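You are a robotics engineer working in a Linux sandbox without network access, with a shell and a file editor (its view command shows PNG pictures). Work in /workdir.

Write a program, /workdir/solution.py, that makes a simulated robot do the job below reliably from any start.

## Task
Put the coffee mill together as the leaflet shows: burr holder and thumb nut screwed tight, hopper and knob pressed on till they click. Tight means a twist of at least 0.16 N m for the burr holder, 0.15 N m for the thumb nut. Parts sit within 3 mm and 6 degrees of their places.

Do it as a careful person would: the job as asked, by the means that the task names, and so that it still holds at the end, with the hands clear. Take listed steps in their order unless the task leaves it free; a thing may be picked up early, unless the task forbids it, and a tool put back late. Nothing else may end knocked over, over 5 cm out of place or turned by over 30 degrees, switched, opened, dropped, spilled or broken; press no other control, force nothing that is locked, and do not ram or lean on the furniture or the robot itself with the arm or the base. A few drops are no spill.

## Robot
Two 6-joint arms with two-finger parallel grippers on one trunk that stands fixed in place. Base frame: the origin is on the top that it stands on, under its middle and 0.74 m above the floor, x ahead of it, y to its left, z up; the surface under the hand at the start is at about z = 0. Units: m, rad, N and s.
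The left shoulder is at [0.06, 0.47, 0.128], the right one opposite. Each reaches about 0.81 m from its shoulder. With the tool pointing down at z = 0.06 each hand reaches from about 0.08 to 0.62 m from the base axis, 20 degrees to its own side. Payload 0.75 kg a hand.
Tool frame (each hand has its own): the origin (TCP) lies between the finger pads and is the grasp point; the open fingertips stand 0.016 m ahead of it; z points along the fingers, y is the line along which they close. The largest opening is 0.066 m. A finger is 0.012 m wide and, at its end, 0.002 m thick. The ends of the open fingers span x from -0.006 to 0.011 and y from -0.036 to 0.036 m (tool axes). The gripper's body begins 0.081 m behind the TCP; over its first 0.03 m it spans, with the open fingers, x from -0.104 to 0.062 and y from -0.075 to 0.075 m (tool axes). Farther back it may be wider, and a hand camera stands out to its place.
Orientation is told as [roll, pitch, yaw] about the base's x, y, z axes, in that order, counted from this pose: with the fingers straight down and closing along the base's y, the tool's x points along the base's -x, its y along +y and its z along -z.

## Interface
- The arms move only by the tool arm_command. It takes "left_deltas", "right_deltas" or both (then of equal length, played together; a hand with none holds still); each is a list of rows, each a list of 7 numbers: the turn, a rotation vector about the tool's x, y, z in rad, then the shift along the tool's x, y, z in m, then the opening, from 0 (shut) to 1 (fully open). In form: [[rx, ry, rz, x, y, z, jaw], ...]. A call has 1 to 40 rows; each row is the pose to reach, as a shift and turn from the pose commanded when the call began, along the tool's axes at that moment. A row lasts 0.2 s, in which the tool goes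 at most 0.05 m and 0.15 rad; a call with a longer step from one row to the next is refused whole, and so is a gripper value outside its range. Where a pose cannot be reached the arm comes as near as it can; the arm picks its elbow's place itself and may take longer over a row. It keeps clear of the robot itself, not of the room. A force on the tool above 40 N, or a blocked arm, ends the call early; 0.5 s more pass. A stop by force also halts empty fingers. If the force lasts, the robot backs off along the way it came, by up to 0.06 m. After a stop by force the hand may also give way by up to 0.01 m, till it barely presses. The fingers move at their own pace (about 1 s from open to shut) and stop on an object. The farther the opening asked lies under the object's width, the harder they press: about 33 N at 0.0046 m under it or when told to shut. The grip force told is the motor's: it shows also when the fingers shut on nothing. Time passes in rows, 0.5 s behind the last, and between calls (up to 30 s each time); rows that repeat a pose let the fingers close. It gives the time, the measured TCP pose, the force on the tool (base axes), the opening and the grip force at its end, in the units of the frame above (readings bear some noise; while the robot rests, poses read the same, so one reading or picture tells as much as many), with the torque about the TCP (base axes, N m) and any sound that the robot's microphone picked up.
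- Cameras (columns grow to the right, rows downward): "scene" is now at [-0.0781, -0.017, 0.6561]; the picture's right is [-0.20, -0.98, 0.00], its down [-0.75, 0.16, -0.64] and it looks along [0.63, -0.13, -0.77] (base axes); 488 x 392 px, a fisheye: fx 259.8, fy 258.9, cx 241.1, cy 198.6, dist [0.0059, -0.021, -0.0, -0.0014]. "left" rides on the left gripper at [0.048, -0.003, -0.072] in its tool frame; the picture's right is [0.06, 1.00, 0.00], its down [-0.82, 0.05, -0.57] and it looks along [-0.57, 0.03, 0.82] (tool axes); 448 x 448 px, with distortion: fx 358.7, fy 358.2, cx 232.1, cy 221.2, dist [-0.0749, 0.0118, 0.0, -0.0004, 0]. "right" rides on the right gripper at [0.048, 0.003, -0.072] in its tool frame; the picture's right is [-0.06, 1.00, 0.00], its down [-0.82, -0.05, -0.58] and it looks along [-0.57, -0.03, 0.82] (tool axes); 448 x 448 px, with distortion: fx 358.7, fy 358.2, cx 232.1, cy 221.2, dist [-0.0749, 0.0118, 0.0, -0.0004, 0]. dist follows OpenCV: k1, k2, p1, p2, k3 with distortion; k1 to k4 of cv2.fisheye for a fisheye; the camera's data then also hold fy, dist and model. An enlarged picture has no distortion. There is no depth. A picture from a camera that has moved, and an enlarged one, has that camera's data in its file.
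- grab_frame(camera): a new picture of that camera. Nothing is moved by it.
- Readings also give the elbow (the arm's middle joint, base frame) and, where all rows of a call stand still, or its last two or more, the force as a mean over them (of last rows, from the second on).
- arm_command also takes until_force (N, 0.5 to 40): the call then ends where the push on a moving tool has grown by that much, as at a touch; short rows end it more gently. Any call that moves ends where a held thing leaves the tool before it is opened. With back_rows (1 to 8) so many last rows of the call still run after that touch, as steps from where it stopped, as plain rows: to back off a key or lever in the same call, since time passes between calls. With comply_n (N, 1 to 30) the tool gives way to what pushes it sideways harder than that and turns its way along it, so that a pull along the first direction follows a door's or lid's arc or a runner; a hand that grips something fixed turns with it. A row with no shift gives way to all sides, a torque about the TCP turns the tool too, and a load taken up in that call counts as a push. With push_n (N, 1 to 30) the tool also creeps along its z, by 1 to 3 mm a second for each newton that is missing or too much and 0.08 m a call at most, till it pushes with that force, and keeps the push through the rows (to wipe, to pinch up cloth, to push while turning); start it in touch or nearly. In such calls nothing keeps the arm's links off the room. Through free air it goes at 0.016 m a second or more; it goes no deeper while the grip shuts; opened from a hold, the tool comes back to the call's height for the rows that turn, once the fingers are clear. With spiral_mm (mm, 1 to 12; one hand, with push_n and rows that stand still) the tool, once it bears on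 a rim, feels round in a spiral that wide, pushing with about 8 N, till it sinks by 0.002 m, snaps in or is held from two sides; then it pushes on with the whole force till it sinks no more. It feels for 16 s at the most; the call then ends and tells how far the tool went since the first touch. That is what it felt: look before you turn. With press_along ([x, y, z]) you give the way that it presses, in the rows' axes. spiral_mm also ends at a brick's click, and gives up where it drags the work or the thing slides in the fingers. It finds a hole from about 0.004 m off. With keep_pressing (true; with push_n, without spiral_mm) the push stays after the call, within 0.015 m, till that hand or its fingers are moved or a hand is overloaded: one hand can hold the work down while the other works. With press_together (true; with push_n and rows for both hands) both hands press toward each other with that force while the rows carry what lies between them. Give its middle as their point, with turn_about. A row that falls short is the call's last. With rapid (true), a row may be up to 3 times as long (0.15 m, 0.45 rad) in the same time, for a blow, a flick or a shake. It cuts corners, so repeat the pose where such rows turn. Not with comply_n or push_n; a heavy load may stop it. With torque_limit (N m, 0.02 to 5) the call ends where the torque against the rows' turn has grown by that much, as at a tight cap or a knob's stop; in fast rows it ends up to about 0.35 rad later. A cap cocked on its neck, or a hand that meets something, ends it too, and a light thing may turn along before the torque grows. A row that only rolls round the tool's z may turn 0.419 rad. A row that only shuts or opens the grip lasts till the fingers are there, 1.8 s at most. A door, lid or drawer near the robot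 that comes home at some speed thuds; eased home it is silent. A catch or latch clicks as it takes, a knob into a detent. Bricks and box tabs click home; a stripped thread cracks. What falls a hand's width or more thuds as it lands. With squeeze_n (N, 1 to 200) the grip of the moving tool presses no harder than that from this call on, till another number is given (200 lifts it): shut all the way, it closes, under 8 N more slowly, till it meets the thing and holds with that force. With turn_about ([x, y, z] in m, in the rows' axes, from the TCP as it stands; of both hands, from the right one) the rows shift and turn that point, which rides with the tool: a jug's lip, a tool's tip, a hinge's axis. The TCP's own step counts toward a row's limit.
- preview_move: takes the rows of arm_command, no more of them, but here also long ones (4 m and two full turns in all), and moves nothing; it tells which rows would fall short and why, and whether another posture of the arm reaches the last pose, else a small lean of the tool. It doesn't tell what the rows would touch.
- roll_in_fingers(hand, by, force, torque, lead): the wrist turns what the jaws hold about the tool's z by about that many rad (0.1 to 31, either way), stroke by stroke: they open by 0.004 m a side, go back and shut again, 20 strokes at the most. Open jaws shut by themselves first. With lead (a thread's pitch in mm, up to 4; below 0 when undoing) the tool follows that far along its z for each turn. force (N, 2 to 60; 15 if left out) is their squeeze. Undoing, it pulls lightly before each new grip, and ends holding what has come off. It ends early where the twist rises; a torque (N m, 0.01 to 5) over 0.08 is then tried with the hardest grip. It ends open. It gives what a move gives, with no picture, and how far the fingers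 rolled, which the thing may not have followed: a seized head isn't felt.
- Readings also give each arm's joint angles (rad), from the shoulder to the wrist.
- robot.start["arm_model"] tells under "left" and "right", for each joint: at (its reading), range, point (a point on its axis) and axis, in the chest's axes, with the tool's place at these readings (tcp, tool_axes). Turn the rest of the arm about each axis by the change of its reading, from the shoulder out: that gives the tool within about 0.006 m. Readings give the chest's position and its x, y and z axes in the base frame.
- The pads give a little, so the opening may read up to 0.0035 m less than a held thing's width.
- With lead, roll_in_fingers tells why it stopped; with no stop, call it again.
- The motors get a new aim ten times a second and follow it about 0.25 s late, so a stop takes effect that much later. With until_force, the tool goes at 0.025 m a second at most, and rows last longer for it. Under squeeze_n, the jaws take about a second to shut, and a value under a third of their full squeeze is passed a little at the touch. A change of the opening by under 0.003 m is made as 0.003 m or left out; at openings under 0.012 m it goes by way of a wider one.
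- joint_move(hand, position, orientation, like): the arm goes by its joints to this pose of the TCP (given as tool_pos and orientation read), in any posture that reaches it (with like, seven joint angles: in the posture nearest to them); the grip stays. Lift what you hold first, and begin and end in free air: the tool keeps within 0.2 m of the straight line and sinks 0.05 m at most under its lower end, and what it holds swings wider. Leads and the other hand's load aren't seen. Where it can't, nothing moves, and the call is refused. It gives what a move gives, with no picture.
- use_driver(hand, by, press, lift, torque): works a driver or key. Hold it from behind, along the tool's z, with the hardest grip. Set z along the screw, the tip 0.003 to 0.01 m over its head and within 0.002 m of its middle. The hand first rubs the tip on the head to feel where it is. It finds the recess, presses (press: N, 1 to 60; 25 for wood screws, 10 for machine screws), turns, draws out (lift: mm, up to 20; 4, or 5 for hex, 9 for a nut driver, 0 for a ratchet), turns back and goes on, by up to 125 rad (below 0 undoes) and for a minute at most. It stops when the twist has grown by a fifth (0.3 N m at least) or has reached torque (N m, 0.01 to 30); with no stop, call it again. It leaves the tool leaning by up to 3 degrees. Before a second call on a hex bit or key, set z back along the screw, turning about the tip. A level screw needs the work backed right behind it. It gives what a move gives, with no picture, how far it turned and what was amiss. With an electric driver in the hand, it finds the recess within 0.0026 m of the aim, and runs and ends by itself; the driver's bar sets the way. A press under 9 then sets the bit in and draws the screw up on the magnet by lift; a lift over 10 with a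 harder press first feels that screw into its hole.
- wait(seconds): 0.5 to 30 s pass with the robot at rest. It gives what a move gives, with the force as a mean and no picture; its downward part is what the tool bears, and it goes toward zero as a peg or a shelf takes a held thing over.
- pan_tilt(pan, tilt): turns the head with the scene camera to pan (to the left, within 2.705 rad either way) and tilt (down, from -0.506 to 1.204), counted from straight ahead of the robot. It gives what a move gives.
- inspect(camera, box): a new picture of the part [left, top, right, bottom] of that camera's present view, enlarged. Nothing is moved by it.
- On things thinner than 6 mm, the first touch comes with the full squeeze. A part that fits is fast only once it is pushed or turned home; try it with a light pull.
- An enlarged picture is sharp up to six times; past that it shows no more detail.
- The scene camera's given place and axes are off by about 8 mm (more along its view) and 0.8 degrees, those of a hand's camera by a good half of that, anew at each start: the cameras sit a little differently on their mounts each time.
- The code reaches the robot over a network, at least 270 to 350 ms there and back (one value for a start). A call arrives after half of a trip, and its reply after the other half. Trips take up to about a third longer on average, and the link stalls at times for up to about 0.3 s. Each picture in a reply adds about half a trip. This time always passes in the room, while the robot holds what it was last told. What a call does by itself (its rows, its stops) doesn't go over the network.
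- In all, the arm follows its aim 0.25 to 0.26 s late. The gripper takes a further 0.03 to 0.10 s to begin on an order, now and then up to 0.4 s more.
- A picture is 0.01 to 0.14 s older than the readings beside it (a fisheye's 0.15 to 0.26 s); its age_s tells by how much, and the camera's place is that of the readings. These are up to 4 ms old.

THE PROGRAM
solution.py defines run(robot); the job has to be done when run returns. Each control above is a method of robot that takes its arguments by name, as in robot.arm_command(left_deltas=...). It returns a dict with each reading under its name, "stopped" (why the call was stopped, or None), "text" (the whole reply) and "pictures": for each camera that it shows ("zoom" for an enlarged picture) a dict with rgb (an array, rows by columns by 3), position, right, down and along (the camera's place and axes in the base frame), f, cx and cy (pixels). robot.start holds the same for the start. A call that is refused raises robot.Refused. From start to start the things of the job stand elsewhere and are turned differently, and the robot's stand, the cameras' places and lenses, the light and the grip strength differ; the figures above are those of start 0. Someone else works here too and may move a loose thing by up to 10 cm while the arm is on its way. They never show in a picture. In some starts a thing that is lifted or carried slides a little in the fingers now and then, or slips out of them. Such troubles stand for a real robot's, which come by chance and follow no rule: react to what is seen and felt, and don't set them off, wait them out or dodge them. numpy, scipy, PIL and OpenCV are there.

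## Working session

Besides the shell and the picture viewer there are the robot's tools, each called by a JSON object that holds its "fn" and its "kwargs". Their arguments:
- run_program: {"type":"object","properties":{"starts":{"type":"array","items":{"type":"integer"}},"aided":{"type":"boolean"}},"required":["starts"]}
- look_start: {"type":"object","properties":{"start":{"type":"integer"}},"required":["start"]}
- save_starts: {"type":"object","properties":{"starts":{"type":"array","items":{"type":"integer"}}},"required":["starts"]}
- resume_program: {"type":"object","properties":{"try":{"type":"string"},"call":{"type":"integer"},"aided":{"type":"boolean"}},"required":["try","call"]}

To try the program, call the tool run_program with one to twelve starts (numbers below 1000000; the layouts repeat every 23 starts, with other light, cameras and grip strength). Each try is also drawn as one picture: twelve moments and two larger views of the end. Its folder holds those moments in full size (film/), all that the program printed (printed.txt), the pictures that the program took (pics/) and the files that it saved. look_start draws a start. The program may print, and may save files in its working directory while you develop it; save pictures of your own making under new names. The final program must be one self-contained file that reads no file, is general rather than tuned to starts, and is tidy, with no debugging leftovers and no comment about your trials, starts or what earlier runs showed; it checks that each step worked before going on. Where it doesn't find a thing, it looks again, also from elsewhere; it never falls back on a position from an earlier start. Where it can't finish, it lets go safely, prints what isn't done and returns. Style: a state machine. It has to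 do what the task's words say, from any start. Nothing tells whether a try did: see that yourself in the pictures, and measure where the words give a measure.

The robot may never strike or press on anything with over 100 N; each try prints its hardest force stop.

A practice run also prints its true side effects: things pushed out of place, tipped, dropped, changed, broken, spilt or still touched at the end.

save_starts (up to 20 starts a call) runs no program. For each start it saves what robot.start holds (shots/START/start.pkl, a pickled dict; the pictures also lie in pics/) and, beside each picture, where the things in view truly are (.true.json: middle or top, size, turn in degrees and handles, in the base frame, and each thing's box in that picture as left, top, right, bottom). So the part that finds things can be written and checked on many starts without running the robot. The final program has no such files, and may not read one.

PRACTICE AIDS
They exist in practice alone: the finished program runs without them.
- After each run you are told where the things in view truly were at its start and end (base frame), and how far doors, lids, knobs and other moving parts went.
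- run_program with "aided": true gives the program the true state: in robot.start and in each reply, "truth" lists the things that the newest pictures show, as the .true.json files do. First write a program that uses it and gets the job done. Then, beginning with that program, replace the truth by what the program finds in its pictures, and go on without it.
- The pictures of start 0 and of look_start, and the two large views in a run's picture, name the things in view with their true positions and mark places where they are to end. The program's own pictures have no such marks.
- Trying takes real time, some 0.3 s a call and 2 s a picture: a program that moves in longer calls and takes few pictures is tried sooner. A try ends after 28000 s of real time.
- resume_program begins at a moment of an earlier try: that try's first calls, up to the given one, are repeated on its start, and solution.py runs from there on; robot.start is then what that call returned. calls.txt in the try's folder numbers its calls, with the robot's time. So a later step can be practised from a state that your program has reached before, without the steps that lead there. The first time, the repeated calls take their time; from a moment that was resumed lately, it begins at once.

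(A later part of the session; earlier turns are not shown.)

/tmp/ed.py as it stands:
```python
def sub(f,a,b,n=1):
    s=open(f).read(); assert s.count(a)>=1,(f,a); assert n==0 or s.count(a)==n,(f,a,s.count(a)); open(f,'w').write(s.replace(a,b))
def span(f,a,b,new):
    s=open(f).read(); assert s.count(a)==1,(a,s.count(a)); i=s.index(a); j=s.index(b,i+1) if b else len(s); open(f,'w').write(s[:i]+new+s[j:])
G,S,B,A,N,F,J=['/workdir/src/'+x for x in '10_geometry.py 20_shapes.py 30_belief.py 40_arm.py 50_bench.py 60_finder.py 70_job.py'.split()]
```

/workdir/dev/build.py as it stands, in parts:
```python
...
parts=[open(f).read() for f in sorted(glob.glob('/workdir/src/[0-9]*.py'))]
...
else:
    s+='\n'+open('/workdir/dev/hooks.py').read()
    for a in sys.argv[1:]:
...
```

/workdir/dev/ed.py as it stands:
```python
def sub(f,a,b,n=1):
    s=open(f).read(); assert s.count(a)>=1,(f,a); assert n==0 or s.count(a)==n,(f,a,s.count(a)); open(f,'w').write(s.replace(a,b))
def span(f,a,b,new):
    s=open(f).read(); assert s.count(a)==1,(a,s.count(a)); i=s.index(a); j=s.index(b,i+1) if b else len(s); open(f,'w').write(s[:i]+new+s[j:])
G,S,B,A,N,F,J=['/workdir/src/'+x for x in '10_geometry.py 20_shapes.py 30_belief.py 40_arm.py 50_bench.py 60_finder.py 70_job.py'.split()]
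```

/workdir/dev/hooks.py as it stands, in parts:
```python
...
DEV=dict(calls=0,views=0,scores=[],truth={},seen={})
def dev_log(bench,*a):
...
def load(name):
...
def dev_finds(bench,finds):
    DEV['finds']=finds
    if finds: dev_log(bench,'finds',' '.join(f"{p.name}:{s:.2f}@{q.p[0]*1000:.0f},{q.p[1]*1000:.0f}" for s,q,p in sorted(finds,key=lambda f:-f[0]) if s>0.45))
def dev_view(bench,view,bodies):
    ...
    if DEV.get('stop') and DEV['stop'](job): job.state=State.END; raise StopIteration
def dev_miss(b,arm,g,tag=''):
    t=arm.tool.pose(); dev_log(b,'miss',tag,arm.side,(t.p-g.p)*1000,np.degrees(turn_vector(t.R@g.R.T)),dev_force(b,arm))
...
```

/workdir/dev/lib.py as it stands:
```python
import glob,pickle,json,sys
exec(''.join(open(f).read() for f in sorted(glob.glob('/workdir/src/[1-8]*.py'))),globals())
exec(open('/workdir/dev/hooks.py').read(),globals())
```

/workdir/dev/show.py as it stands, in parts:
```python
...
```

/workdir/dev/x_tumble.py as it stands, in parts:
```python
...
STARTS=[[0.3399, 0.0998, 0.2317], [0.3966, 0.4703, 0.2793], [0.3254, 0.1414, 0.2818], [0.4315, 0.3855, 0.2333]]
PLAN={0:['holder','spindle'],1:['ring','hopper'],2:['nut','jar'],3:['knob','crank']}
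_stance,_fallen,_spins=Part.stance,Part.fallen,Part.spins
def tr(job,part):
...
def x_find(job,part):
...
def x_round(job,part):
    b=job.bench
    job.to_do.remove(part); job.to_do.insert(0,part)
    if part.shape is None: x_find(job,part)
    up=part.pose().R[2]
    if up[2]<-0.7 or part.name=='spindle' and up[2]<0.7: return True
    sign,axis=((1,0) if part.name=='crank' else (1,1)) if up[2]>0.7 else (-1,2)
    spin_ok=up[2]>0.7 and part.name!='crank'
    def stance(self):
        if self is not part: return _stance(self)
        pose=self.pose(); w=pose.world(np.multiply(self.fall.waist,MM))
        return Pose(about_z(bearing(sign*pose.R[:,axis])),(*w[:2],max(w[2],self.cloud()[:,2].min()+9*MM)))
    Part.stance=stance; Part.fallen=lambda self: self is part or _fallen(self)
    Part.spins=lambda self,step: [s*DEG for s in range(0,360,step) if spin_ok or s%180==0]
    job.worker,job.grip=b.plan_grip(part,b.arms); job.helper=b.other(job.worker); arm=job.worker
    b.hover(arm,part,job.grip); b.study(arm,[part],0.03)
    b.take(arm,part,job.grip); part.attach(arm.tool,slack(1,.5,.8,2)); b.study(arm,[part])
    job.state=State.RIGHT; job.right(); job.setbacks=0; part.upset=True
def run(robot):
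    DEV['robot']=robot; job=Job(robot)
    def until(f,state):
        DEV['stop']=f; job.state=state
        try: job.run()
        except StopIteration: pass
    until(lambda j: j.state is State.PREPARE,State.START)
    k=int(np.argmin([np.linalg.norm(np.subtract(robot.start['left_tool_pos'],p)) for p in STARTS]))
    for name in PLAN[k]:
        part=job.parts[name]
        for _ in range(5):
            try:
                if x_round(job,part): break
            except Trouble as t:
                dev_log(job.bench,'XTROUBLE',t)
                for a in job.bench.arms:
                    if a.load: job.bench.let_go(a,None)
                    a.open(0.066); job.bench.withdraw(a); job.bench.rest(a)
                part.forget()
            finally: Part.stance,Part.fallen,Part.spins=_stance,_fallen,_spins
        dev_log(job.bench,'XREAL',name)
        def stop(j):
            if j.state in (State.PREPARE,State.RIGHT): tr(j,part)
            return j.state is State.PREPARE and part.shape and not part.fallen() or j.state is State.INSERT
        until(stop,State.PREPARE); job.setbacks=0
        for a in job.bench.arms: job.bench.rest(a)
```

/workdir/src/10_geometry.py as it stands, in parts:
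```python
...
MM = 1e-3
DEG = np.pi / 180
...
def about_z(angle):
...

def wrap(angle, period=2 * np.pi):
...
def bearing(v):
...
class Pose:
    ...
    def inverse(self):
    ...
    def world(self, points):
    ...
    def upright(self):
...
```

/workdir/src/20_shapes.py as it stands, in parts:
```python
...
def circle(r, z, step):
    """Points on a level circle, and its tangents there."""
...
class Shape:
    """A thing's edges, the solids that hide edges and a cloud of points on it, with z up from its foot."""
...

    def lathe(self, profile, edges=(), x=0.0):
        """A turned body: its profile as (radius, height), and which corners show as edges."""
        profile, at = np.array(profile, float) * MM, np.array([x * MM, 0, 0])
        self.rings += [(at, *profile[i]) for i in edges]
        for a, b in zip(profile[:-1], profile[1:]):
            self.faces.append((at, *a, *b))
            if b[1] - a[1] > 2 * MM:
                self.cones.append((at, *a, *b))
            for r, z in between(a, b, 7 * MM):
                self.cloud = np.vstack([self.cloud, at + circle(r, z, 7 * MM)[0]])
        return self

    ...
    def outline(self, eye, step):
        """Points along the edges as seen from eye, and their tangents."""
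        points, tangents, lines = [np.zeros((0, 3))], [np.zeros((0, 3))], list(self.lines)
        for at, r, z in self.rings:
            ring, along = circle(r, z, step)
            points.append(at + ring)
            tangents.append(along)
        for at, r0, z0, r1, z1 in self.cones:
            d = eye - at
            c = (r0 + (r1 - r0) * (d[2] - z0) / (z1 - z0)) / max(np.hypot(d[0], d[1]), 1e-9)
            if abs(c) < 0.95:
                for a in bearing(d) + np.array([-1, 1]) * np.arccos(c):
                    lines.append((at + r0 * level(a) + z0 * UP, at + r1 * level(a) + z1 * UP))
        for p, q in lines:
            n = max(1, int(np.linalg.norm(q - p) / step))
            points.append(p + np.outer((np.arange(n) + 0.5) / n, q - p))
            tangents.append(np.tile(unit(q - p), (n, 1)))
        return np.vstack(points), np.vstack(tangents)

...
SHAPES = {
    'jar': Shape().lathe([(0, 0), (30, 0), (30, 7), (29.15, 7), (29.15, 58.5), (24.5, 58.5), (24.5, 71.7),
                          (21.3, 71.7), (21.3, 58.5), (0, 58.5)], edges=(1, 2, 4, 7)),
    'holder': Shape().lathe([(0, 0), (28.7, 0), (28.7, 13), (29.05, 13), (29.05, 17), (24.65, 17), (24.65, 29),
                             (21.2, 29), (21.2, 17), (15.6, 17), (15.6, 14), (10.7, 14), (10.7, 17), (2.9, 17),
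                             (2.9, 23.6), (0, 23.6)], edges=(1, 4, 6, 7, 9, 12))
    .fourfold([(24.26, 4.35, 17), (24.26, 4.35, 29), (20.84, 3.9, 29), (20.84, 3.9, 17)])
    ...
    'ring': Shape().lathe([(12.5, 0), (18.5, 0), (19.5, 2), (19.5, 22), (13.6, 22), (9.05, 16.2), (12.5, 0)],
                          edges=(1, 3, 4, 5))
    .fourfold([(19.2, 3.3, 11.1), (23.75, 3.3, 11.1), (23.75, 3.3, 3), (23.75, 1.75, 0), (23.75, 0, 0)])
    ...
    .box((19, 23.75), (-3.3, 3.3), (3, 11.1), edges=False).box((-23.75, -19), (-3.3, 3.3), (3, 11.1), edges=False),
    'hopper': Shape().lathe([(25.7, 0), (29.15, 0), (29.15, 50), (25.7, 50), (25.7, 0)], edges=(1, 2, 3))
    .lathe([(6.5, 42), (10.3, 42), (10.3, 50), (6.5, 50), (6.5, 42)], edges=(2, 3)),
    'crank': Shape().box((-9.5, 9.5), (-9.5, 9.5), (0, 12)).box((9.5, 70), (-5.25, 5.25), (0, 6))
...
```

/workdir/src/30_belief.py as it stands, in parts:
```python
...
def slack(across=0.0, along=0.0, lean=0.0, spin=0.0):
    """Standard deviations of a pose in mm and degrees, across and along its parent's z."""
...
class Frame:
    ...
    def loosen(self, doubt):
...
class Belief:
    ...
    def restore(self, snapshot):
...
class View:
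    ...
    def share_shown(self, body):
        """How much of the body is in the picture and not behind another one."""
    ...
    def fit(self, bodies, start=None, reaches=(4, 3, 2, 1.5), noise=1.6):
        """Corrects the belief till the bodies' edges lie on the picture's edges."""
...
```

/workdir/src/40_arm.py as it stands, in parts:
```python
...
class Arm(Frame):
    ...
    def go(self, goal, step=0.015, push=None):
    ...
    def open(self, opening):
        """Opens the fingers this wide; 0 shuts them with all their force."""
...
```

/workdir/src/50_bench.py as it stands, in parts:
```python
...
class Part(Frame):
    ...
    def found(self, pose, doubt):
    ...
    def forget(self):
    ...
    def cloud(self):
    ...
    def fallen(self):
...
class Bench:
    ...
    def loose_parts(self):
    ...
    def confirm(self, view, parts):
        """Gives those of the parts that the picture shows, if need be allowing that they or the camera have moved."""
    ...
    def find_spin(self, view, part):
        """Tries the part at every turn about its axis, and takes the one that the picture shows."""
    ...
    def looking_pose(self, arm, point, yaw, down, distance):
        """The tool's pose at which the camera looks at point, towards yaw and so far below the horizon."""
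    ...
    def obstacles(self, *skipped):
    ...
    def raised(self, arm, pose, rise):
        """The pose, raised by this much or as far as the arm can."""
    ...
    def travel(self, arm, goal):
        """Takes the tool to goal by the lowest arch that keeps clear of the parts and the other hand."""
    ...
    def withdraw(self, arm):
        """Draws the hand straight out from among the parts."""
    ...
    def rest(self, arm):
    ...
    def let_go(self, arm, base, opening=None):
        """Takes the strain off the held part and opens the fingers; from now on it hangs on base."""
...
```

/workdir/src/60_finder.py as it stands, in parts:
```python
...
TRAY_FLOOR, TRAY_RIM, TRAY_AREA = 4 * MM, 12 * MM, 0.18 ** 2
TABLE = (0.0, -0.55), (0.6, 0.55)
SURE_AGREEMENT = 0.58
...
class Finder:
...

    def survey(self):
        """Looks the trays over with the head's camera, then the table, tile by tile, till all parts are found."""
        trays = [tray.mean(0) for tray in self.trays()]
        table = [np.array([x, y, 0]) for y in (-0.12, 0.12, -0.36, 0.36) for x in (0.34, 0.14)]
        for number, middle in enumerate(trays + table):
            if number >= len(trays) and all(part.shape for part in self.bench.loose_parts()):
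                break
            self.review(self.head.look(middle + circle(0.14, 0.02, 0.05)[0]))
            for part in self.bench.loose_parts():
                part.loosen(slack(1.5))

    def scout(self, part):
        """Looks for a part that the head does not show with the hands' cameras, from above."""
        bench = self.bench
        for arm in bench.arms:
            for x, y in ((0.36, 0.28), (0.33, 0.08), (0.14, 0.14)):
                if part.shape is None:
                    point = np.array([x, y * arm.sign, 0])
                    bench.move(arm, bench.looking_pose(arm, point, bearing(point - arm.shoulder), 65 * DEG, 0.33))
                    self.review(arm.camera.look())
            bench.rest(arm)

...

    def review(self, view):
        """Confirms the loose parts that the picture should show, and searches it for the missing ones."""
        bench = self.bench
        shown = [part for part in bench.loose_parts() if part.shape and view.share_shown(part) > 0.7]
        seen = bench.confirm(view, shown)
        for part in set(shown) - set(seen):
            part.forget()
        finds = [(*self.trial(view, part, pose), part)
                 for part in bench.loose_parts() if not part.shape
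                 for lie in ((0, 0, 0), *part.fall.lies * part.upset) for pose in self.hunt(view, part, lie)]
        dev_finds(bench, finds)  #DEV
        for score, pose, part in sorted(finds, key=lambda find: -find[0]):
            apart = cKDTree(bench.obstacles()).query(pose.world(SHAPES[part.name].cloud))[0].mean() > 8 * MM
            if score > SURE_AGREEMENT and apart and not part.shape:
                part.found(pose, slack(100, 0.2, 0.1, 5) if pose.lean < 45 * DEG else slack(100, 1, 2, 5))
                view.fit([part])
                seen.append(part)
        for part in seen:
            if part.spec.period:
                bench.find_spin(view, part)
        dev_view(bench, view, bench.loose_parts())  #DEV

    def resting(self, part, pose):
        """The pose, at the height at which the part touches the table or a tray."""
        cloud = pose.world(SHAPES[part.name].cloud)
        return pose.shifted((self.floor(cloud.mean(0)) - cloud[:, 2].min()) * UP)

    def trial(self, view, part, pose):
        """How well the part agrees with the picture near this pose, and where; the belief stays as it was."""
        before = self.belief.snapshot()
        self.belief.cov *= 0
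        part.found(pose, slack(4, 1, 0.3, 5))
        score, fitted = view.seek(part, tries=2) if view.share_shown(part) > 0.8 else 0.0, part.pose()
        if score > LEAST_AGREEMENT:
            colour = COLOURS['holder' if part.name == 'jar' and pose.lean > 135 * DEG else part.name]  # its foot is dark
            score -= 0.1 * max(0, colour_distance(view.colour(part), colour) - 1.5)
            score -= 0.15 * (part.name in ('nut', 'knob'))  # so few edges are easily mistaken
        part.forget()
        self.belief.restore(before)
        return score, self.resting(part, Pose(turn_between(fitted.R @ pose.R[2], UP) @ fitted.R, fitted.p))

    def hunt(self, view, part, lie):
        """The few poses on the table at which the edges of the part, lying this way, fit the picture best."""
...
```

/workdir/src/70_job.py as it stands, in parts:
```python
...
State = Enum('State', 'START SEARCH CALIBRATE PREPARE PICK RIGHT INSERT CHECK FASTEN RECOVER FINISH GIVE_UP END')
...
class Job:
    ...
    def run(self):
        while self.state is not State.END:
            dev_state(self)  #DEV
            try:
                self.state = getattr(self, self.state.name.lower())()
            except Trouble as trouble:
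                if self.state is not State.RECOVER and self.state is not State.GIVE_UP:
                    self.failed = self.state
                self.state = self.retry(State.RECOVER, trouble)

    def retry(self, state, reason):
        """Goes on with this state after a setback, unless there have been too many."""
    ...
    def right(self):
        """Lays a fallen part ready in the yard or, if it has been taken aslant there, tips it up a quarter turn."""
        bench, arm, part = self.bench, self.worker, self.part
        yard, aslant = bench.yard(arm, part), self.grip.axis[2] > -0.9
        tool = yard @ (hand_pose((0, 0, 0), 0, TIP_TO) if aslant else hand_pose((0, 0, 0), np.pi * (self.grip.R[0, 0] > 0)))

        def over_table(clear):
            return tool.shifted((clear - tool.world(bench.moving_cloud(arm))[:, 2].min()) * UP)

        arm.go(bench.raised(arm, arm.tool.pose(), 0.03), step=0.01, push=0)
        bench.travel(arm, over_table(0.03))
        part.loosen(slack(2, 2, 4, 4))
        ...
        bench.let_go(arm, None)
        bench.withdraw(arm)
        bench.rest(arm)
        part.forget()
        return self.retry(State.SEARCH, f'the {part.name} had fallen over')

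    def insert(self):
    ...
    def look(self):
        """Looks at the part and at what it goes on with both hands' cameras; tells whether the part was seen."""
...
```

```bash
cd /workdir; for s in 0 1 2 3; do echo == $s; sed -n '/STATE PREPARE/,$p' runs/035_start$s/log.txt | grep -E "XTROUB|XREAL|RESULT|finds|stopped" | cut -c1-150 | awk 'NR<=16 || /spindle|hopper/' | head -38; done
```

```text
== 0
[ 46  128.4] finds holder:0.46@354,137 holder:0.46@259,141
[ 47  128.4] finds 
[ 48  128.4] finds holder:0.49@361,-32
[ 49  128.4] finds holder:0.55@19,7
[ 50  128.4] finds holder:0.49@259,141
[ 51  128.4] finds holder:0.82@102,234 holder:0.81@98,230 holder:0.61@89,221 holder:0.48@97,215
[ 51  128.4] RESULT holder True [102. 234.  15.] lean 0 truth [102. 230.  15.] 0
[ 70  215.2] finds holder:0.50@319,-33 holder:0.49@256,141 holder:0.48@351,138
[ 71  215.2] finds 
[ 72  215.2] finds holder:0.48@361,-31
[ 73  215.2] finds 
[ 74  215.2] finds holder:0.48@256,141 holder:0.45@357,29
[ 75  215.2] finds holder:0.81@89,219 holder:0.51@95,232 holder:0.50@105,238 holder:0.49@102,237
[ 75  215.2] RESULT holder True [ 94. 230.  29.] lean 91 truth [ 99. 227.  29.] 90
[ 88] stopped: stopped in row 4 (left hand): the held thing left the tool; the commanded pose is now the measured one heard: None
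[ 89  286.3] XTROUBLE the holder has left the left hand
[264 1119.0] finds spindle:0.82@106,-165 spindle:0.47@-0,-24 holder:0.47@272,25
[266 1119.0] RESULT spindle True [ 106. -165.   42.] lean 0 truth [ 369. -361.   45.] 0
[293 1223.2] finds spindle:0.86@74,-189 spindle:0.47@7,32 spindle:0.46@255,5
[293 1223.2] RESULT spindle True [ 106. -172.   12.] lean 98 truth [ 369. -361.   45.] 0
[293 1223.2] XREAL spindle
[293 1223.2] RESULT spindle True [ 106. -172.   12.] lean 98 truth [ 369. -361.   45.] 0
[296 1255.0] finds spindle:0.66@71,-191
[304 1272.4] RESULT spindle True [ 104. -174.   13.] lean 97 truth [ 369. -361.   45.] 0
[320 1311.2] finds spindle:0.89@124,-149
[320 1311.2] RESULT spindle True [  92. -167.   13.] lean 97 truth [ 369. -361.   45.] 0
[324 1348.4] finds spindle:0.75@121,-153 spindle:0.49@124,-158
[336 1371.7] RESULT spindle True [  89. -171.   12.] lean 98 truth [ 369. -361.   45.] 0
[351 1411.0] finds spindle:0.79@98,-172 spindle:0.45@4,-22
[351 1411.0] RESULT spindle True [  98. -172.   42.] lean 0 truth [ 369. -361.   45.] 0
== 1
[ 51  130.1] finds ring:0.49@314,-122 ring:0.46@260,-66
[ 52  130.1] finds ring:0.48@343,-545
[ 53  130.1] finds ring:0.48@321,-123 ring:0.46@256,-112
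[ 54  130.1] finds ring:0.53@293,-118 ring:0.49@236,-67 ring:0.47@294,-96 ring:0.47@245,-68
[ 55  130.1] finds 
[ 56  130.1] finds ring:0.91@98,224 ring:0.54@99,225
[ 56  130.1] RESULT ring True [ 98. 224.  11.] lean 0 truth [101. 229.  11.] 0
[ 78  215.5] finds ring:0.49@315,-121 ring:0.46@319,-99
[ 79  215.5] finds ring:0.49@342,-546
[ 80  215.5] finds ring:0.53@292,-117
[ 81  215.5] finds ring:0.65@8,-59 ring:0.52@292,-117 ring:0.49@295,-95
[ 81  215.5] RESULT ring True [  9. -48.  19.] lean 91 truth [111. 235.  20.] 90
[ 83  241.8] XTROUBLE the right arm did not get there: it fell short
[ 87  250.6] finds ring:0.52@315,-121 ring:0.47@261,-65 ring:0.47@317,-99
[ 88  250.6] finds ring:0.49@342,-545
[ 89  250.6] finds ring:0.49@293,-117
[201  646.2] finds hopper:0.49@334,-47 hopper:0.49@269,-38 hopper:0.45@304,-44
[202  646.2] finds hopper:0.48@295,-519
[204  646.2] finds hopper:0.93@97,-230 hopper:0.83@97,-230 hopper:0.48@249,-138
[204  646.2] RESULT hopper True [  97. -230.   25.] lean 0 truth [  94. -230.   25.] 0
[225  720.3] finds hopper:0.48@335,-47 hopper:0.46@304,-44
[226  720.3] finds hopper:0.46@295,-520
[227  720.3] finds hopper:0.48@248,-138
[228  720.3] finds hopper:0.89@71,-241 hopper:0.83@115,-216
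[228  720.3] RESULT hopper True [  93. -229.   29.] lean 90 truth [  90. -229.   30.] 90
[248  797.2] finds hopper:0.48@335,-49 hopper:0.47@304,-44
[251  797.2] finds hopper:0.95@94,-234 hopper:0.87@94,-234 hopper:0.56@287,-144
[251  797.2] RESULT hopper True [  94. -234.   25.] lean 179 truth [  91. -234.   25.] 180
[251  797.2] XREAL hopper
[251  797.2] RESULT hopper True [  94. -234.   25.] lean 179 truth [  91. -234.   25.] 180
[255  831.1] finds hopper:0.95@94,-234 hopper:0.94@94,-234 hopper:0.94@94,-234 hopper:0.53@94,-234 hopper:0.52@94,-234 hopper:0.52@94,-234
[264  849.1] RESULT hopper True [  94. -234.   25.] lean 179 truth [  91. -234.   25.] 180
[276  887.8] finds hopper:0.49@269,-38 hopper:0.48@335,-47
[279  887.8] finds hopper:0.90@73,-247 hopper:0.84@116,-222
[279  887.8] RESULT hopper True [  94. -234.   29.] lean 90 truth [  91. -235.   30.] 90
[282  921.6] finds hopper:0.87@115,-221 hopper:0.83@73,-247
[291  946.2] RESULT hopper True [  95. -234.   29.] lean 90 truth [  91. -235.   29.] 90
[303  983.7] finds hopper:0.50@335,-49 hopper:0.50@305,-44
== 2
[ 45  121.8] finds 
[ 46  121.8] finds nut:0.58@550,-283
[ 47  121.8] finds nut:0.47@420,-254
[ 48  121.8] finds 
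[ 49  121.8] finds 
[ 50  121.8] finds nut:0.74@102,228 nut:0.67@101,227 nut:0.46@97,221
[ 50  121.8] RESULT nut True [102. 228.   9.] lean 0 truth [100. 230.   9.] 0
[ 73  205.8] finds 
[ 74  205.8] finds nut:0.58@550,-282
[ 74  205.8] RESULT nut True [ 550. -283.    9.] lean 180 truth [101. 222.  12.] 90
[ 74  205.8] XREAL nut
[ 74  205.8] RESULT nut True [ 550. -283.    9.] lean 180 truth [101. 222.  12.] 90
== 3
[ 45  116.7] finds 
[ 46  116.7] finds 
[ 47  116.7] finds knob:0.50@494,-37 knob:0.50@483,-31 knob:0.50@507,-37 knob:0.47@524,-49 knob:0.46@527,-33
[ 48  116.7] finds knob:0.47@276,-164 knob:0.46@9,8 knob:0.45@10,7
[ 49  116.7] finds 
[ 50  116.7] finds knob:0.77@103,229
[ 50  116.7] RESULT knob True [103. 229.  16.] lean 0 truth [104. 235.  17.] 0
[ 72  200.4] finds 
[ 73  200.4] finds 
[ 74  200.4] finds knob:0.53@527,-34 knob:0.48@524,-49 knob:0.48@495,-37 knob:0.46@507,-38 knob:0.46@484,-31 knob:0.45@489,-132
[ 75  200.4] finds knob:0.46@8,-22 knob:0.45@276,-164
[ 76  200.4] finds 
[ 77  200.4] finds knob:0.49@104,230
[ 78  200.4] finds 
[ 79  200.4] finds 
[ 80  200.4] finds 
```

```bash
cd /workdir; grep -E "^\[(25[5-9]|28[2-6]) .*v[0-9]" runs/035_start1/log.txt | cut -c1-100; sed -n '/^\[ 75/,/^\[10[0-9] .*RESULT/p' runs/035_start0/log.txt | cut -c1-170 | head -50
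```

```text
[255  831.1]     v098_r 
[257  838.4]     v099_r hopper:0.93
[259  842.0]     v100_r hopper:0.92
[282  921.6]     v107_r holder:0.81 nut:0.96 knob:0.95 spin(holder):-2/0.64/0.59
[286  937.6]     v108_r hopper:0.91
[ 75  215.2] finds holder:0.81@89,219 holder:0.51@95,232 holder:0.50@105,238 holder:0.49@102,237
[ 75  215.2]     v034_s knob:0.97 spin(holder):-14/0.72/0.68
[ 75  215.2] RESULT holder True [ 94. 230.  29.] lean 91 truth [ 99. 227.  29.] 90
[ 75  215.2] travel left 1 5.0 [88.3, 218.0, 111.8] lean [18.1, 30.3] yaw 59.2
[ 77  257.5]     v035_l holder:0.84
[ 79  260.5]     v036_l holder:0.85
[ 81  264.4]     v037_l holder:0.85
[ 81  264.4] miss grip left [-0.41 -0.25 -0.11] [-0.18  0.09  0.19] F [-0.3, 0.6, 0.1] T [0.14, -0.03, 0.0]
[ 82  267.2] width holder 0.057 32.6
[ 83  267.2]     v038_l holder:0.84
[ 84  271.0] travel left 1 5.0 [100.0, 230.0, 60.4] lean [-22.6, -39.1] yaw 60.0
[ 87  281.4]     v039_l holder:0.81
[ 88] stopped: stopped in row 4 (left hand): the held thing left the tool; the commanded pose is now the measured one heard: None
[ 89  286.3] XTROUBLE the holder has left the left hand
[ 90  288.4] travel left 1 5.0 [320.0, 300.0, 250.0] lean [0.0, 0.0] yaw 145.6
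[ 94  300.3] finds holder:0.45@352,138
[ 94  300.3]     v040_s ring:0.95 nut:0.97 knob:1.00 spin(ring):-2/0.82/0.79
[ 95  300.3] finds 
[ 95  300.3]     v041_s spindle:0.87 hopper:0.95 crank:0.78 spin(spindle):8/0.59/0.57 spin(crank):0/0.62/0.04
[ 96  300.3] finds holder:0.47@361,-31
[ 96  300.3]     v042_s jar:0.70
[ 97  300.3] finds 
[ 97  300.3]     v043_s 
[ 98  300.3] finds holder:0.48@351,134 holder:0.45@356,29
[ 98  300.3]     v044_s ring:0.95 nut:0.97 knob:0.96 spin(ring):0/0.82/0.79
[ 99  300.3] finds holder:0.68@121,213 holder:0.55@121,213 holder:0.53@112,202 holder:0.48@256,141 holder:0.46@-2,69
[ 99  300.3]     v045_s knob:0.97 spin(holder):18/0.76/0.75
[ 99  300.3] RESULT holder True [121. 214.  15.] lean 179 truth [ 99. 222.  43.] 179
[ 99  300.3] XREAL holder
[ 99  300.3] STATE PREPARE holder left cpu 127
[ 99  300.3] RESULT holder True [121. 214.  15.] lean 179 truth [ 99. 222.  43.] 179
[ 99  300.3] travel right 1 5.0 [120.2, -168.1, 164.5] lean [6.8, 32.1] yaw -102.0
[100  340.6] STATE PICK holder left cpu 129
[100  340.6] travel left 1 5.0 [118.8, 204.2, 83.8] lean [9.1, 34.1] yaw 75.0
[102  346.3] finds holder:0.49@121,213 holder:0.48@121,213
[102  346.3]     v046_l 
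[102  346.3] TROUBLE not in its place any more: holder
[102  346.3] STATE SEARCH holder left cpu 134
[102  346.3] travel left 1 5.0 [320.0, 300.0, 250.0] lean [0.0, 0.0] yaw 145.6
[103  358.1] travel right 1 5.0 [320.0, -300.0, 250.0] lean [0.0, 0.0] yaw -145.6
[105  362.4] finds holder:0.48@256,141
[105  362.4]     v047_s ring:0.96 nut:0.98 knob:1.00 spin(ring):-2/0.82/0.79
[106  362.4] finds 
[106  362.4]     v048_s spindle:0.87 hopper:0.95 crank:0.78 spin(spindle):0/0.58/0.56 spin(crank):0/0.62/0.04
[107  362.4] finds holder:0.49@360,-32
[107  362.4]     v049_s jar:0.72
[108  362.4] finds holder:0.45@290,26
[108  362.4]     v050_s 
[109  362.4] finds holder:0.49@256,141 holder:0.48@350,134
[109  362.4]     v051_s ring:0.96 nut:0.98 knob:0.98 spin(ring):-2/0.82/0.79
```

```bash
cd /workdir; python3 dev/show.py 360 4 035_start0:35r 035_start0:39 035_start0:46r 035_start0:45 035_start1:99r 035_start1:98r 035_start1:107r 035_start1:108
```

```text
(no output)
```

View /tmp/m.png

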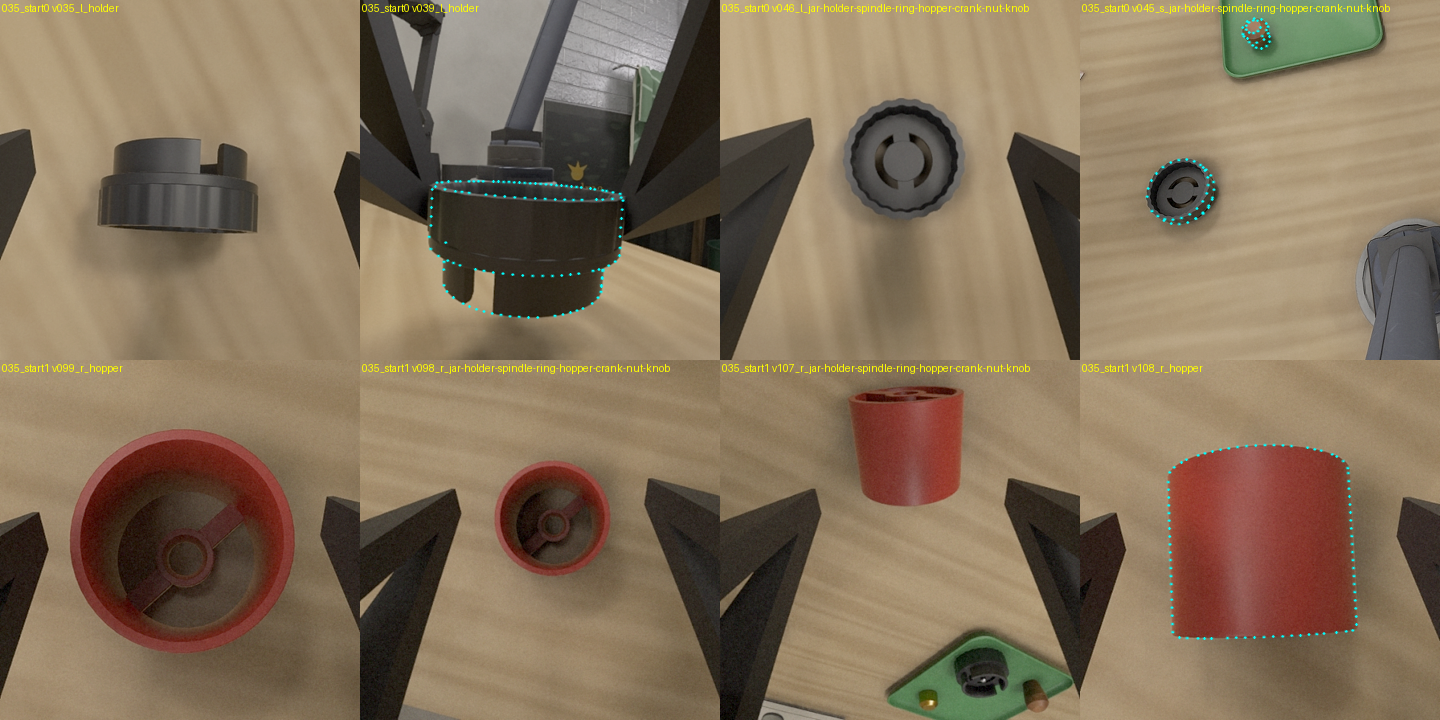

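```bash
cd /workdir; python3 - <<'E'
exec(open('dev/ed.py').read())
sub(S,'''    def lathe(self, profile, edges=(), x=0.0):
        """A turned body: its profile as (radius, height), and which corners show as edges."""''','''    def lathe(self, profile, edges=(), below=(), x=0.0):
        """A turned body: its profile as (radius, height), the corners that show as edges, and those seen from below."""''')
sub(S,"        self.rings += [(at, *profile[i]) for i in edges]\n","        self.rings += [(at, *profile[i], i in below) for i in edges + below]\n")
sub(S,"""        for at, r, z in self.rings:
            ring, along = circle(r, z, step)
            points.append(at + ring)
            tangents.append(along)
""","""        for at, r, z, from_below in self.rings:
            if eye[2] < z or not from_below:
                ring, along = circle(r, z, step)
                points.append(at + ring)
                tangents.append(along)
""")
sub(S,"""Shape().lathe([(0, 0), (28.7, 0), (28.7, 13), (29.05, 13), (29.05, 17), (24.65, 17), (24.65, 29),
                             (21.2, 29), (21.2, 17), (15.6, 17), (15.6, 14), (10.7, 14), (10.7, 17), (2.9, 17),
                             (2.9, 23.6), (0, 23.6)], edges=(1, 4, 6, 7, 9, 12))""","""Shape().lathe([(0, 13), (10.7, 13), (15.6, 13), (25.6, 13), (25.6, 0), (28.7, 0), (28.7, 13),
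                             (29.05, 13), (29.05, 17), (24.65, 17), (24.65, 29), (21.2, 29), (21.2, 17), (15.6, 17),
                             (15.6, 14), (10.7, 14), (10.7, 17), (2.9, 17), (2.9, 23.6), (0, 23.6)],
                            edges=(5, 8, 10, 11, 13, 16), below=(1, 2, 4))""")
sub(S,"edges=(1, 3, 4, 5))","edges=(1, 3, 4, 5), below=(0,))")
sub(S,"(25.7, 50), (25.7, 0)], edges=(1, 2, 3))","(25.7, 50), (25.7, 0)], edges=(1, 2, 3), below=(0,))")
sub(S,"(6.5, 50), (6.5, 42)], edges=(2, 3))","(6.5, 50), (6.5, 42)], edges=(2, 3), below=(0, 1))")
sub(F,"TABLE = (0.0, -0.55), (0.6, 0.55)","TABLE = (0.04, -0.58), (0.5, 0.58)")
span(F,"    def survey(self):","    def scout(self",'''    def survey(self):
        """Looks the trays over with the head's camera and, if a part is still missing or has fallen, the table."""
        trays = [tray.mean(0) for tray in self.trays()]
        table = [np.array([x, y, 0]) for y in (-0.12, 0.12, -0.36, 0.36) for x in (0.34, 0.14)]
        loose = self.bench.loose_parts()
        for middles in [trays + table] if any(part.upset for part in loose) else [trays, table]:
            self.review(*(self.head.look(middle + circle(0.14, 0.02, 0.05)[0]) for middle in middles))
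            if all(part.shape for part in loose):
                break

''')
span(F,"    def review(self, view):","    def resting(self",'''    def review(self, *views):
        """Confirms the loose parts that the pictures should show, and searches them for the missing ones."""
        bench, seen = self.bench, []
        for view in views:
            shown = [part for part in bench.loose_parts() if part.shape and view.share_shown(part) > 0.7]
            confirmed = bench.confirm(view, shown)
            for part in shown:
                if part in confirmed:
                    seen.append((view, part))
                else:
                    part.forget()
        finds = [(*self.trial(view, part, pose), view, part)
                 for part in bench.loose_parts() if not part.shape for view in views
                 for lie in ((0, 0, 0), *part.fall.lies * part.upset) for pose in self.hunt(view, part, lie)]
        dev_finds(bench, finds)  #DEV
        for score, pose, view, part in sorted(finds, key=lambda find: -find[0]):
            apart = cKDTree(bench.obstacles()).query(pose.world(SHAPES[part.name].cloud))[0].mean() > 8 * MM
            if score > SURE_AGREEMENT and apart and not part.shape:
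                part.found(pose, slack(100, 0.2, 0.1, 5) if pose.lean < 45 * DEG else slack(100, 1, 2, 5))
                view.fit([part])
                seen.append((view, part))
        for view, part in seen:
            if part.shape and part.spec.period:
                bench.find_spin(view, part)
        for part in bench.loose_parts():
            part.loosen(slack(1.5))
        for view in views:  #DEV
            dev_view(bench, view, bench.loose_parts())  #DEV

''')
sub(F,"""            score -= 0.15 * (part.name in ('nut', 'knob'))  # so few edges are easily mistaken
        part.forget()
        self.belief.restore(before)
""","""            score -= 0.15 * (part.name in ('nut', 'knob'))  # so few edges are easily mistaken
        part.forget()
        self.belief.restore(before)
        score += 0.05 * part.upset * pose.axis @ part.pose().axis  # in doubt, it still points the way it did
""")
sub(J,"""        bench.withdraw(arm)
        bench.rest(arm)
        part.forget()
        return self.retry(State.SEARCH, f'the {part.name} had fallen over')
""","""        bench.withdraw(arm)
        return self.retry(State.PREPARE, f'the {part.name} had fallen over')
""")
sub(J,"""            except Trouble as trouble:
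""","""            except (Trouble, ArithmeticError, LookupError, ValueError) as trouble:
                dev_trace(trouble)  #DEV
""")
sub('dev/hooks.py',"for s,q,p in sorted(finds","for s,q,_,p in sorted(finds")
sub('dev/hooks.py',"{q.p[1]*1000:.0f}\"","{q.p[1]*1000:.0f}/{np.degrees(q.lean):.0f}\"")
sub('dev/hooks.py',"if s>0.45))","if s>0.5))")
sub('dev/hooks.py',"def dev_miss(","def dev_trace(t):\n    if not isinstance(t,Trouble): traceback.print_exc()\ndef dev_miss(")
X='dev/x_tumble.py'
sub(X,"    if part.shape is None: x_find(job,part)\n","""    if part.upset and part.shape:
        p=part.cloud().mean(0); arm=job.worker; b.travel(arm,b.looking_pose(arm,p,bearing(p-arm.shoulder)+0.5,55*DEG,0.16))
        part.forget(); job.finder.review(arm.camera.look()); tr(job,part)
    if part.shape is None: x_find(job,part)
""")
sub(X,"        until(stop,State.PREPARE)","        part.forget(); job.aim_crank=lambda *a:None\n        until(stop,State.PREPARE)")
sub(X,"            return j.state is State.PREPARE and part.shape and not part.fallen() or j.state is State.INSERT","            return j.state is State.INSERT")
sub(X,"""job.setbacks=0
        for a in job.bench.arms: job.bench.rest(a)
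""","""job.setbacks=0
        a=job.worker
        if a.load:
            b=job.bench; b.withdraw(a); g=HOME[name]@a.load.value.inverse()
            g=min((Pose(about_z(s)@g.R,HOME[name].p+about_z(s)@(g.p-HOME[name].p)) for s in ([0] if name=='crank' else np.arange(0,6,1))),key=lambda g:abs(wrap(g.yaw+np.pi-bearing(g.p-a.shoulder))))
            try:
                b.travel(a,b.raised(a,g,0.04)); a.go(g,0.008,0)
            except Trouble as t: dev_log(b,'XTROUBLE',t)
            b.let_go(a,None); b.withdraw(a); part.upset=False
        for a in job.bench.arms: job.bench.rest(a)
""")
sub(X,"    for name in PLAN[k]:","    HOME={n:p.pose().upright() for n,p in job.parts.items()}\n    for name in PLAN[k]:")
sub(X,"PLAN={0:['holder','spindle'],1:['ring','hopper'],2:['nut','jar'],3:['knob','crank']}","PLAN={0:['holder','jar'],1:['ring','hopper'],2:['nut','spindle'],3:['knob','crank']}\nJob.aim_crank=lambda *a:None")
sub(X,"part.forget(); job.aim_crank=lambda *a:None","part.forget()")
E
python3 dev/build.py dev/x_tumble.py MOST_SETBACKS=6
```

```text
2059 lines
```

{"fn": "run_program", "kwargs": {"starts": [0,1,2,3], "aided": true}}

```text
start 0: the program ran to its end; ended at 1258 s after 405 calls; force stops 1, the hardest at 41 N; side effects: none; picture: runs/036_start0/film.png
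truly, at the start (base frame, m): coffee mill jar middle [0.342, -0.188, 0.036], turned 24.0 degrees; mill spindle middle [0.369, -0.361, 0.045], turned 81.0 degrees; ring burr middle [0.379, 0.129, 0.015], turned 122.0 degrees; mill crank middle [0.275, -0.397, 0.017], turned -95.0 degrees; burr holder middle [0.296, 0.041, 0.019], turned 92.0 degrees; mill hopper middle [0.352, -0.449, 0.029], turned 81.0 degrees; thumb nut middle [0.386, 0.042, 0.013], turned 92.0 degrees; crank knob middle [0.289, 0.131, 0.021], turned 92.0 degrees; dish tray middle [0.336, 0.085, 0.006], turned -88.0 degrees; leaflet middle [0.59, -0.186, 0.133], turned -80.0 degrees; dish tray middle [0.317, -0.403, 0.006], turned -99.0 degrees; checked tea towel middle [0.309, 0.495, 0.021], its own corners [[0.298, 0.499, 0.001], [0.382, 0.561, 0.001], [0.266, 0.584, 0.001], [0.289, 0.328, 0.001]], 29% lying open
truly, at the end (base frame, m): coffee mill jar middle [0.346, -0.188, 0.036], turned 135.0 degrees; mill spindle middle [0.369, -0.361, 0.045], turned 81.0 degrees; ring burr middle [0.379, 0.129, 0.015], turned 122.0 degrees; mill crank middle [0.275, -0.397, 0.017], turned -95.0 degrees; burr holder middle [0.106, 0.23, 0.015], turned -45.0 degrees; mill hopper middle [0.352, -0.449, 0.029], turned 81.0 degrees; thumb nut middle [0.386, 0.042, 0.013], turned 92.0 degrees; crank knob middle [0.289, 0.131, 0.021], turned 92.0 degrees; dish tray middle [0.317, -0.403, 0.006], turned -99.0 degrees; checked tea towel middle [0.309, 0.495, 0.021], its own corners [[0.298, 0.499, 0.001], [0.382, 0.561, 0.001], [0.266, 0.584, 0.001], [0.289, 0.328, 0.001]], 29% lying open; leaflet middle [0.59, -0.186, 0.133], turned -80.0 degrees; dish tray middle [0.336, 0.085, 0.006], turned -88.0 degrees
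right: the holder had fallen over
right: the holder had fallen over
right: the holder had fallen over
right: the holder had fallen over
pick: the holder is not under the left hand
pick: the holder is not under the left hand
pick: the holder is not under the left hand
pick: the holder is not under the left hand
pick: the holder is not under the left hand
pick: the holder is not under the left hand
Not done: holder, jar, spindle, ring, hopper, crank, nut, knob
right: the jar had fallen over
right: the jar had fallen over
right: the jar had fallen over
right: the jar had fallen over
right: the jar had fallen over

start 1: the program ran to its end; ended at 1194 s after 370 calls; force stops 0; side effects: none; picture: runs/036_start1/film.png
truly, at the start (base frame, m): coffee mill jar middle [0.334, -0.287, 0.036], turned 151.0 degrees; mill spindle middle [0.359, -0.43, 0.045], turned 104.0 degrees; ring burr middle [0.382, 0.025, 0.015], turned 110.0 degrees; mill crank middle [0.287, -0.5, 0.017], turned -72.0 degrees; burr holder middle [0.282, -0.043, 0.019], turned 80.0 degrees; mill hopper middle [0.378, -0.518, 0.029], turned 104.0 degrees; thumb nut middle [0.371, -0.061, 0.013], turned 80.0 degrees; crank knob middle [0.294, 0.046, 0.021], turned 80.0 degrees; checked tea towel middle [0.309, 0.395, 0.021], its own corners [[0.298, 0.399, 0.001], [0.382, 0.461, 0.001], [0.266, 0.484, 0.001], [0.289, 0.228, 0.001]], 29% lying open; dish tray middle [0.327, -0.489, 0.006], turned -76.0 degrees; leaflet middle [0.579, -0.344, 0.133], turned -92.0 degrees; dish tray middle [0.331, -0.008, 0.006], turned -100.0 degrees
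truly, at the end (base frame, m): 
right: the ring had fallen over
right: the ring had fallen over
right: the ring had fallen over
pick: not in its place any more: ring
pick: not in its place any more: ring
pick: not in its place any more: ring
pick: not in its place any more: ring
pick: not in its place any more: ring
pick: not in its place any more: ring
pick: not in its place any more: ring
Not done: ring, jar, holder, spindle, hopper, crank, nut, knob
right: the hopper had fallen over
right: the hopper had fallen over
right: the hopper had fallen over
right: the hopper had fallen over
right: the hopper had fallen over

start 2: the program ran to its end; ended at 843 s after 303 calls; force stops 0; side effects: none; picture: runs/036_start2/film.png
truly, at the start (base frame, m): coffee mill jar middle [0.295, -0.132, 0.036], turned 67.0 degrees; mill spindle middle [0.403, -0.272, 0.045], turned 73.0 degrees; ring burr middle [0.372, 0.181, 0.015], turned 142.0 degrees; mill crank middle [0.305, -0.294, 0.017], turned -103.0 degrees; burr holder middle [0.323, 0.071, 0.019], turned 112.0 degrees; mill hopper middle [0.373, -0.357, 0.029], turned 73.0 degrees; thumb nut middle [0.407, 0.102, 0.013], turned 112.0 degrees; crank knob middle [0.286, 0.153, 0.021], turned 112.0 degrees; dish tray middle [0.346, 0.125, 0.006], turned -68.0 degrees; dish tray middle [0.345, -0.306, 0.006], turned -107.0 degrees; leaflet middle [0.592, -0.2, 0.133], turned -86.0 degrees
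truly, at the end (base frame, m): coffee mill jar middle [0.295, -0.132, 0.036], turned 67.0 degrees; mill spindle middle [0.403, -0.269, 0.045], turned 89.0 degrees; ring burr middle [0.372, 0.181, 0.015], turned 142.0 degrees; mill crank middle [0.305, -0.294, 0.017], turned -103.0 degrees; burr holder middle [0.322, 0.071, 0.019], turned 112.0 degrees; mill hopper middle [0.373, -0.357, 0.029], turned 73.0 degrees; thumb nut middle [0.404, 0.105, 0.013], turned -115.0 degrees; crank knob middle [0.286, 0.153, 0.021], turned 112.0 degrees; dish tray middle [0.345, -0.306, 0.006], turned -107.0 degrees; dish tray middle [0.346, 0.125, 0.006], turned -68.0 degrees; leaflet middle [0.592, -0.2, 0.133], turned -86.0 degrees; checked tea towel middle [0.309, 0.545, 0.021], its own corners [[0.298, 0.549, 0.001], [0.382, 0.611, 0.001], [0.266, 0.634, 0.001], [0.289, 0.378, 0.001]], 29% lying open
right: the nut had fallen over
right: the nut had fallen over
right: the nut had fallen over
right: the nut had fallen over
right: the nut had fallen over
right: the spindle had fallen over

start 3: the program ran to its end; ended at 1237 s after 344 calls; force stops 0; side effects: none; picture: runs/036_start3/film.png
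truly, at the start (base frame, m): coffee mill jar middle [0.296, -0.022, 0.036], turned 143.0 degrees; mill spindle middle [0.377, -0.165, 0.045], turned 84.0 degrees; ring burr middle [0.376, 0.209, 0.015], turned 117.0 degrees; mill crank middle [0.286, -0.207, 0.017], turned -92.0 degrees; burr holder middle [0.285, 0.129, 0.019], turned 87.0 degrees; mill hopper middle [0.366, -0.254, 0.029], turned 84.0 degrees; thumb nut middle [0.375, 0.122, 0.013], turned 87.0 degrees; crank knob middle [0.286, 0.219, 0.021], turned 87.0 degrees; dish tray middle [0.328, -0.211, 0.006], turned -96.0 degrees; checked tea towel middle [0.309, 0.595, 0.021], its own corners [[0.298, 0.599, 0.001], [0.382, 0.661, 0.001], [0.266, 0.684, 0.001], [0.289, 0.428, 0.001]], 29% lying open; leaflet middle [0.559, 0.021, 0.133], turned -96.0 degrees; dish tray middle [0.329, 0.169, 0.006], turned -93.0 degrees
truly, at the end (base frame, m): coffee mill jar middle [0.296, -0.022, 0.036], turned 143.0 degrees; mill spindle middle [0.377, -0.165, 0.045], turned 84.0 degrees; ring burr middle [0.376, 0.209, 0.015], turned 117.0 degrees; mill crank middle [0.099, -0.165, 0.007], turned -123.0 degrees; burr holder middle [0.285, 0.129, 0.019], turned 87.0 degrees; mill hopper middle [0.366, -0.254, 0.029], turned 84.0 degrees; thumb nut middle [0.375, 0.122, 0.013], turned 87.0 degrees; crank knob middle [0.284, 0.218, 0.021], turned -1.0 degrees; dish tray middle [0.328, -0.211, 0.006], turned -96.0 degrees; dish tray middle [0.329, 0.169, 0.006], turned -93.0 degrees; checked tea towel middle [0.309, 0.595, 0.021], its own corners [[0.298, 0.599, 0.001], [0.382, 0.661, 0.001], [0.266, 0.684, 0.001], [0.289, 0.428, 0.001]], 29% lying open; leaflet middle [0.559, 0.021, 0.133], turned -96.0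 degrees
right: the knob had fallen over
right: the knob had fallen over
right: the knob had fallen over
right: the knob had fallen over
right: the knob had fallen over
right: the crank had fallen over
right: the crank had fallen over
right: the crank had fallen over
pick: not in its place any more: crank
pick: not in its place any more: crank
pick: not in its place any more: crank
pick: not in its place any more: crank
pick: not in its place any more: crank
pick: not in its place any more: crank
pick: not in its place any more: crank
Not done: crank, knob, jar, holder, spindle, ring, hopper, nut
```

```bash
cd /workdir; sed -n '/XREAL holder/,/TROUBLE the holder is not under/p' runs/036_start0/log.txt | grep -vE "travel|STATE|_s " | cut -c1-150 | tail -14; grep -B7 -A3 "stopped:" runs/036_start0/log.txt | cut -c1-200; echo; sed -n '/XREAL ring/,/TROUBLE not in/p' runs/036_start1/log.txt | grep -vE "travel|STATE|_s " | cut -c1-150 | tail -6; echo;  sed -n '/XREAL knob/,/TROUBLE not in/p' runs/036_start3/log.txt | grep -E "crank" | grep -vE "travel|STATE|_s " | cut -c1-150 | tail -22
```

```text
[130  390.4]     v061_l holder:0.55/594 | holder:0.56 gain 0.00
[132  394.5]     v062_l holder:0.00/580 | holder:0.00 gain 0.00
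[134  399.6] miss grip left [ 0.   -0.47  0.44] [-0.03  0.05  0.07] F [0.0, -1.1, -0.9] T [0.01, -0.09, -0.01]
[135  401.6] width holder 0.0578 32.5
[136  401.6]     v063_l holder:0.57/570 | holder:0.60 gain 0.03
[136  401.6] RESULT holder True [152. 188.  15.] lean 179 truth [157. 186.  15.] 180
[139  410.7]     v064_l holder:0.56/569 | holder:0.54 gain -0.02
[141  418.6] set down [101.6, 232.6, 29.7] lean [-0.4, -0.5] yaw -45.1 F [0.8, -0.3, 5.0] T [0.15, 0.14, -0.02]
[144  424.0] TROUBLE the holder had fallen over
[144  424.0] RESULT holder True [102. 232.  15.] lean 179 truth [106. 231.  44.] 179
[146  429.5] finds holder:0.75@100,232/180 holder:0.75@100,232/180
[146  429.5]     v065_l  spin(holder):80/0.74/0.74
[148  439.1]     v066_l holder:0.00/602 | holder:0.00 gain 0.00
[148  439.1] TROUBLE the holder is not under the left hand
[271  863.0]     v134_r jar:1.00
[273  866.9]     v135_r jar:0.92
[275  871.1] miss grip right [ 0.01  0.23 -0.68] [-0.09  0.02  0.23] F [0.3, 1.7, -1.0] T [0.01, 0.04, 0.04]
[276  872.6] width jar 0.057 32.9
[277  872.6]     v136_r jar:0.93
[278  875.9] travel right 1 5.0 [100.0, -170.0, 69.9] lean [-39.1, -22.6] yaw 30.0
[280  883.8]     v137_r jar:0.00/144 | jar:0.00 gain 0.00
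[281] stopped: stopped in row 4 (right hand): the force on the tool passed its limit at 41 N (the readings are from after the stop); the commanded pose is now the measured one heard: None
[282  891.6] XTROUBLE the right arm did not get there: stopped in row 4 (right hand): the force on the tool passed its limit at 41 N (the readings are from after the stop); the commanded pose is now t
[287  900.5] travel right 1 5.0 [320.0, -300.0, 250.0] lean [0.0, 0.0] yaw -145.6
[299  910.2] finds holder:0.99@102,232/180 holder:0.91@102,231/180 jar:0.85@68,-190/0 jar:0.84@68,-190/0 holder:0.59@101,230/0 jar:0.57@210,453/90 holder:0.56@94,220/90 holder:0.55@80,219/90 holder:0.

[141  414.9] RESULT ring False [103. 235.  11.] lean 0 truth [105. 238.  42.] 179
[151  414.9] finds ring:0.82@103,235/0 ring:0.70@103,234/0 ring:0.59@197,553/90 ring:0.57@145,554/90 ring:0.56@292,-117/90 ring:0.56@299,-96/90 ring:0
[151  414.9] RESULT ring True [103. 235.  11.] lean 0 truth [105. 238.  42.] 179
[154  460.5] finds 
[154  460.5]     v083_l 
[154  460.5] TROUBLE not in its place any more: ring

[184  508.5]     v072_r crank:0.81
[188  523.4]     v073_r crank:0.85
[193  538.7] TROUBLE the crank had fallen over
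[196  548.9] RESULT crank False [ 105. -164.   51.] lean 91 truth [ 102. -164.   50.] 90
[207  569.0] finds crank:0.88@110,-156/90 crank:0.61@452,-95/0 crank:0.59@527,-192/0 crank:0.53@446,-90/171 crank:0.53@339,81/90 crank:0.52@333,-296/9
[207  569.0] RESULT crank True [ 107. -165.   50.] lean 90 truth [ 102. -164.   50.] 90
[209  609.4]     v085_r crank:0.79
[211  612.3]     v086_r crank:0.77
[213  616.6]     v087_r crank:0.67/142 | crank:0.63 gain -0.04
[215  622.7] width crank 0.0099 33.0
[216  622.7]     v088_r crank:0.51/104 | crank:0.58 gain 0.06!
[220  640.1]     v089_r crank:0.55/105 | crank:0.55 gain -0.01
[225  655.4] TROUBLE the crank had fallen over
[228  667.2] RESULT crank False [ 103. -164.   13.] lean 179 truth [  99. -165.    7.] 171
[239  688.5] finds crank:0.84@122,-132/171 crank:0.82@122,-131/171 crank:0.64@83,-201/171 crank:0.63@445,-89/171 crank:0.57@445,-91/171 crank:0.57@124
[239  688.5] RESULT crank True [ 102. -164.   13.] lean 171 truth [  99. -165.    7.] 171
[239  688.5] XREAL crank
[239  688.5] RESULT crank False [ 102. -164.   13.] lean 171 truth [  99. -165.    7.] 171
[249  688.5] finds crank:0.85@122,-132/171 crank:0.84@122,-132/171 crank:0.66@82,-201/171 crank:0.64@445,-89/171 crank:0.61@124,-134/0 crank:0.56@445,
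[249  688.5] RESULT crank True [ 102. -164.   13.] lean 171 truth [  99. -165.    7.] 171
[252  768.3] finds crank:0.50@297,59/171
[252  768.3] TROUBLE not in its place any more: crank
```

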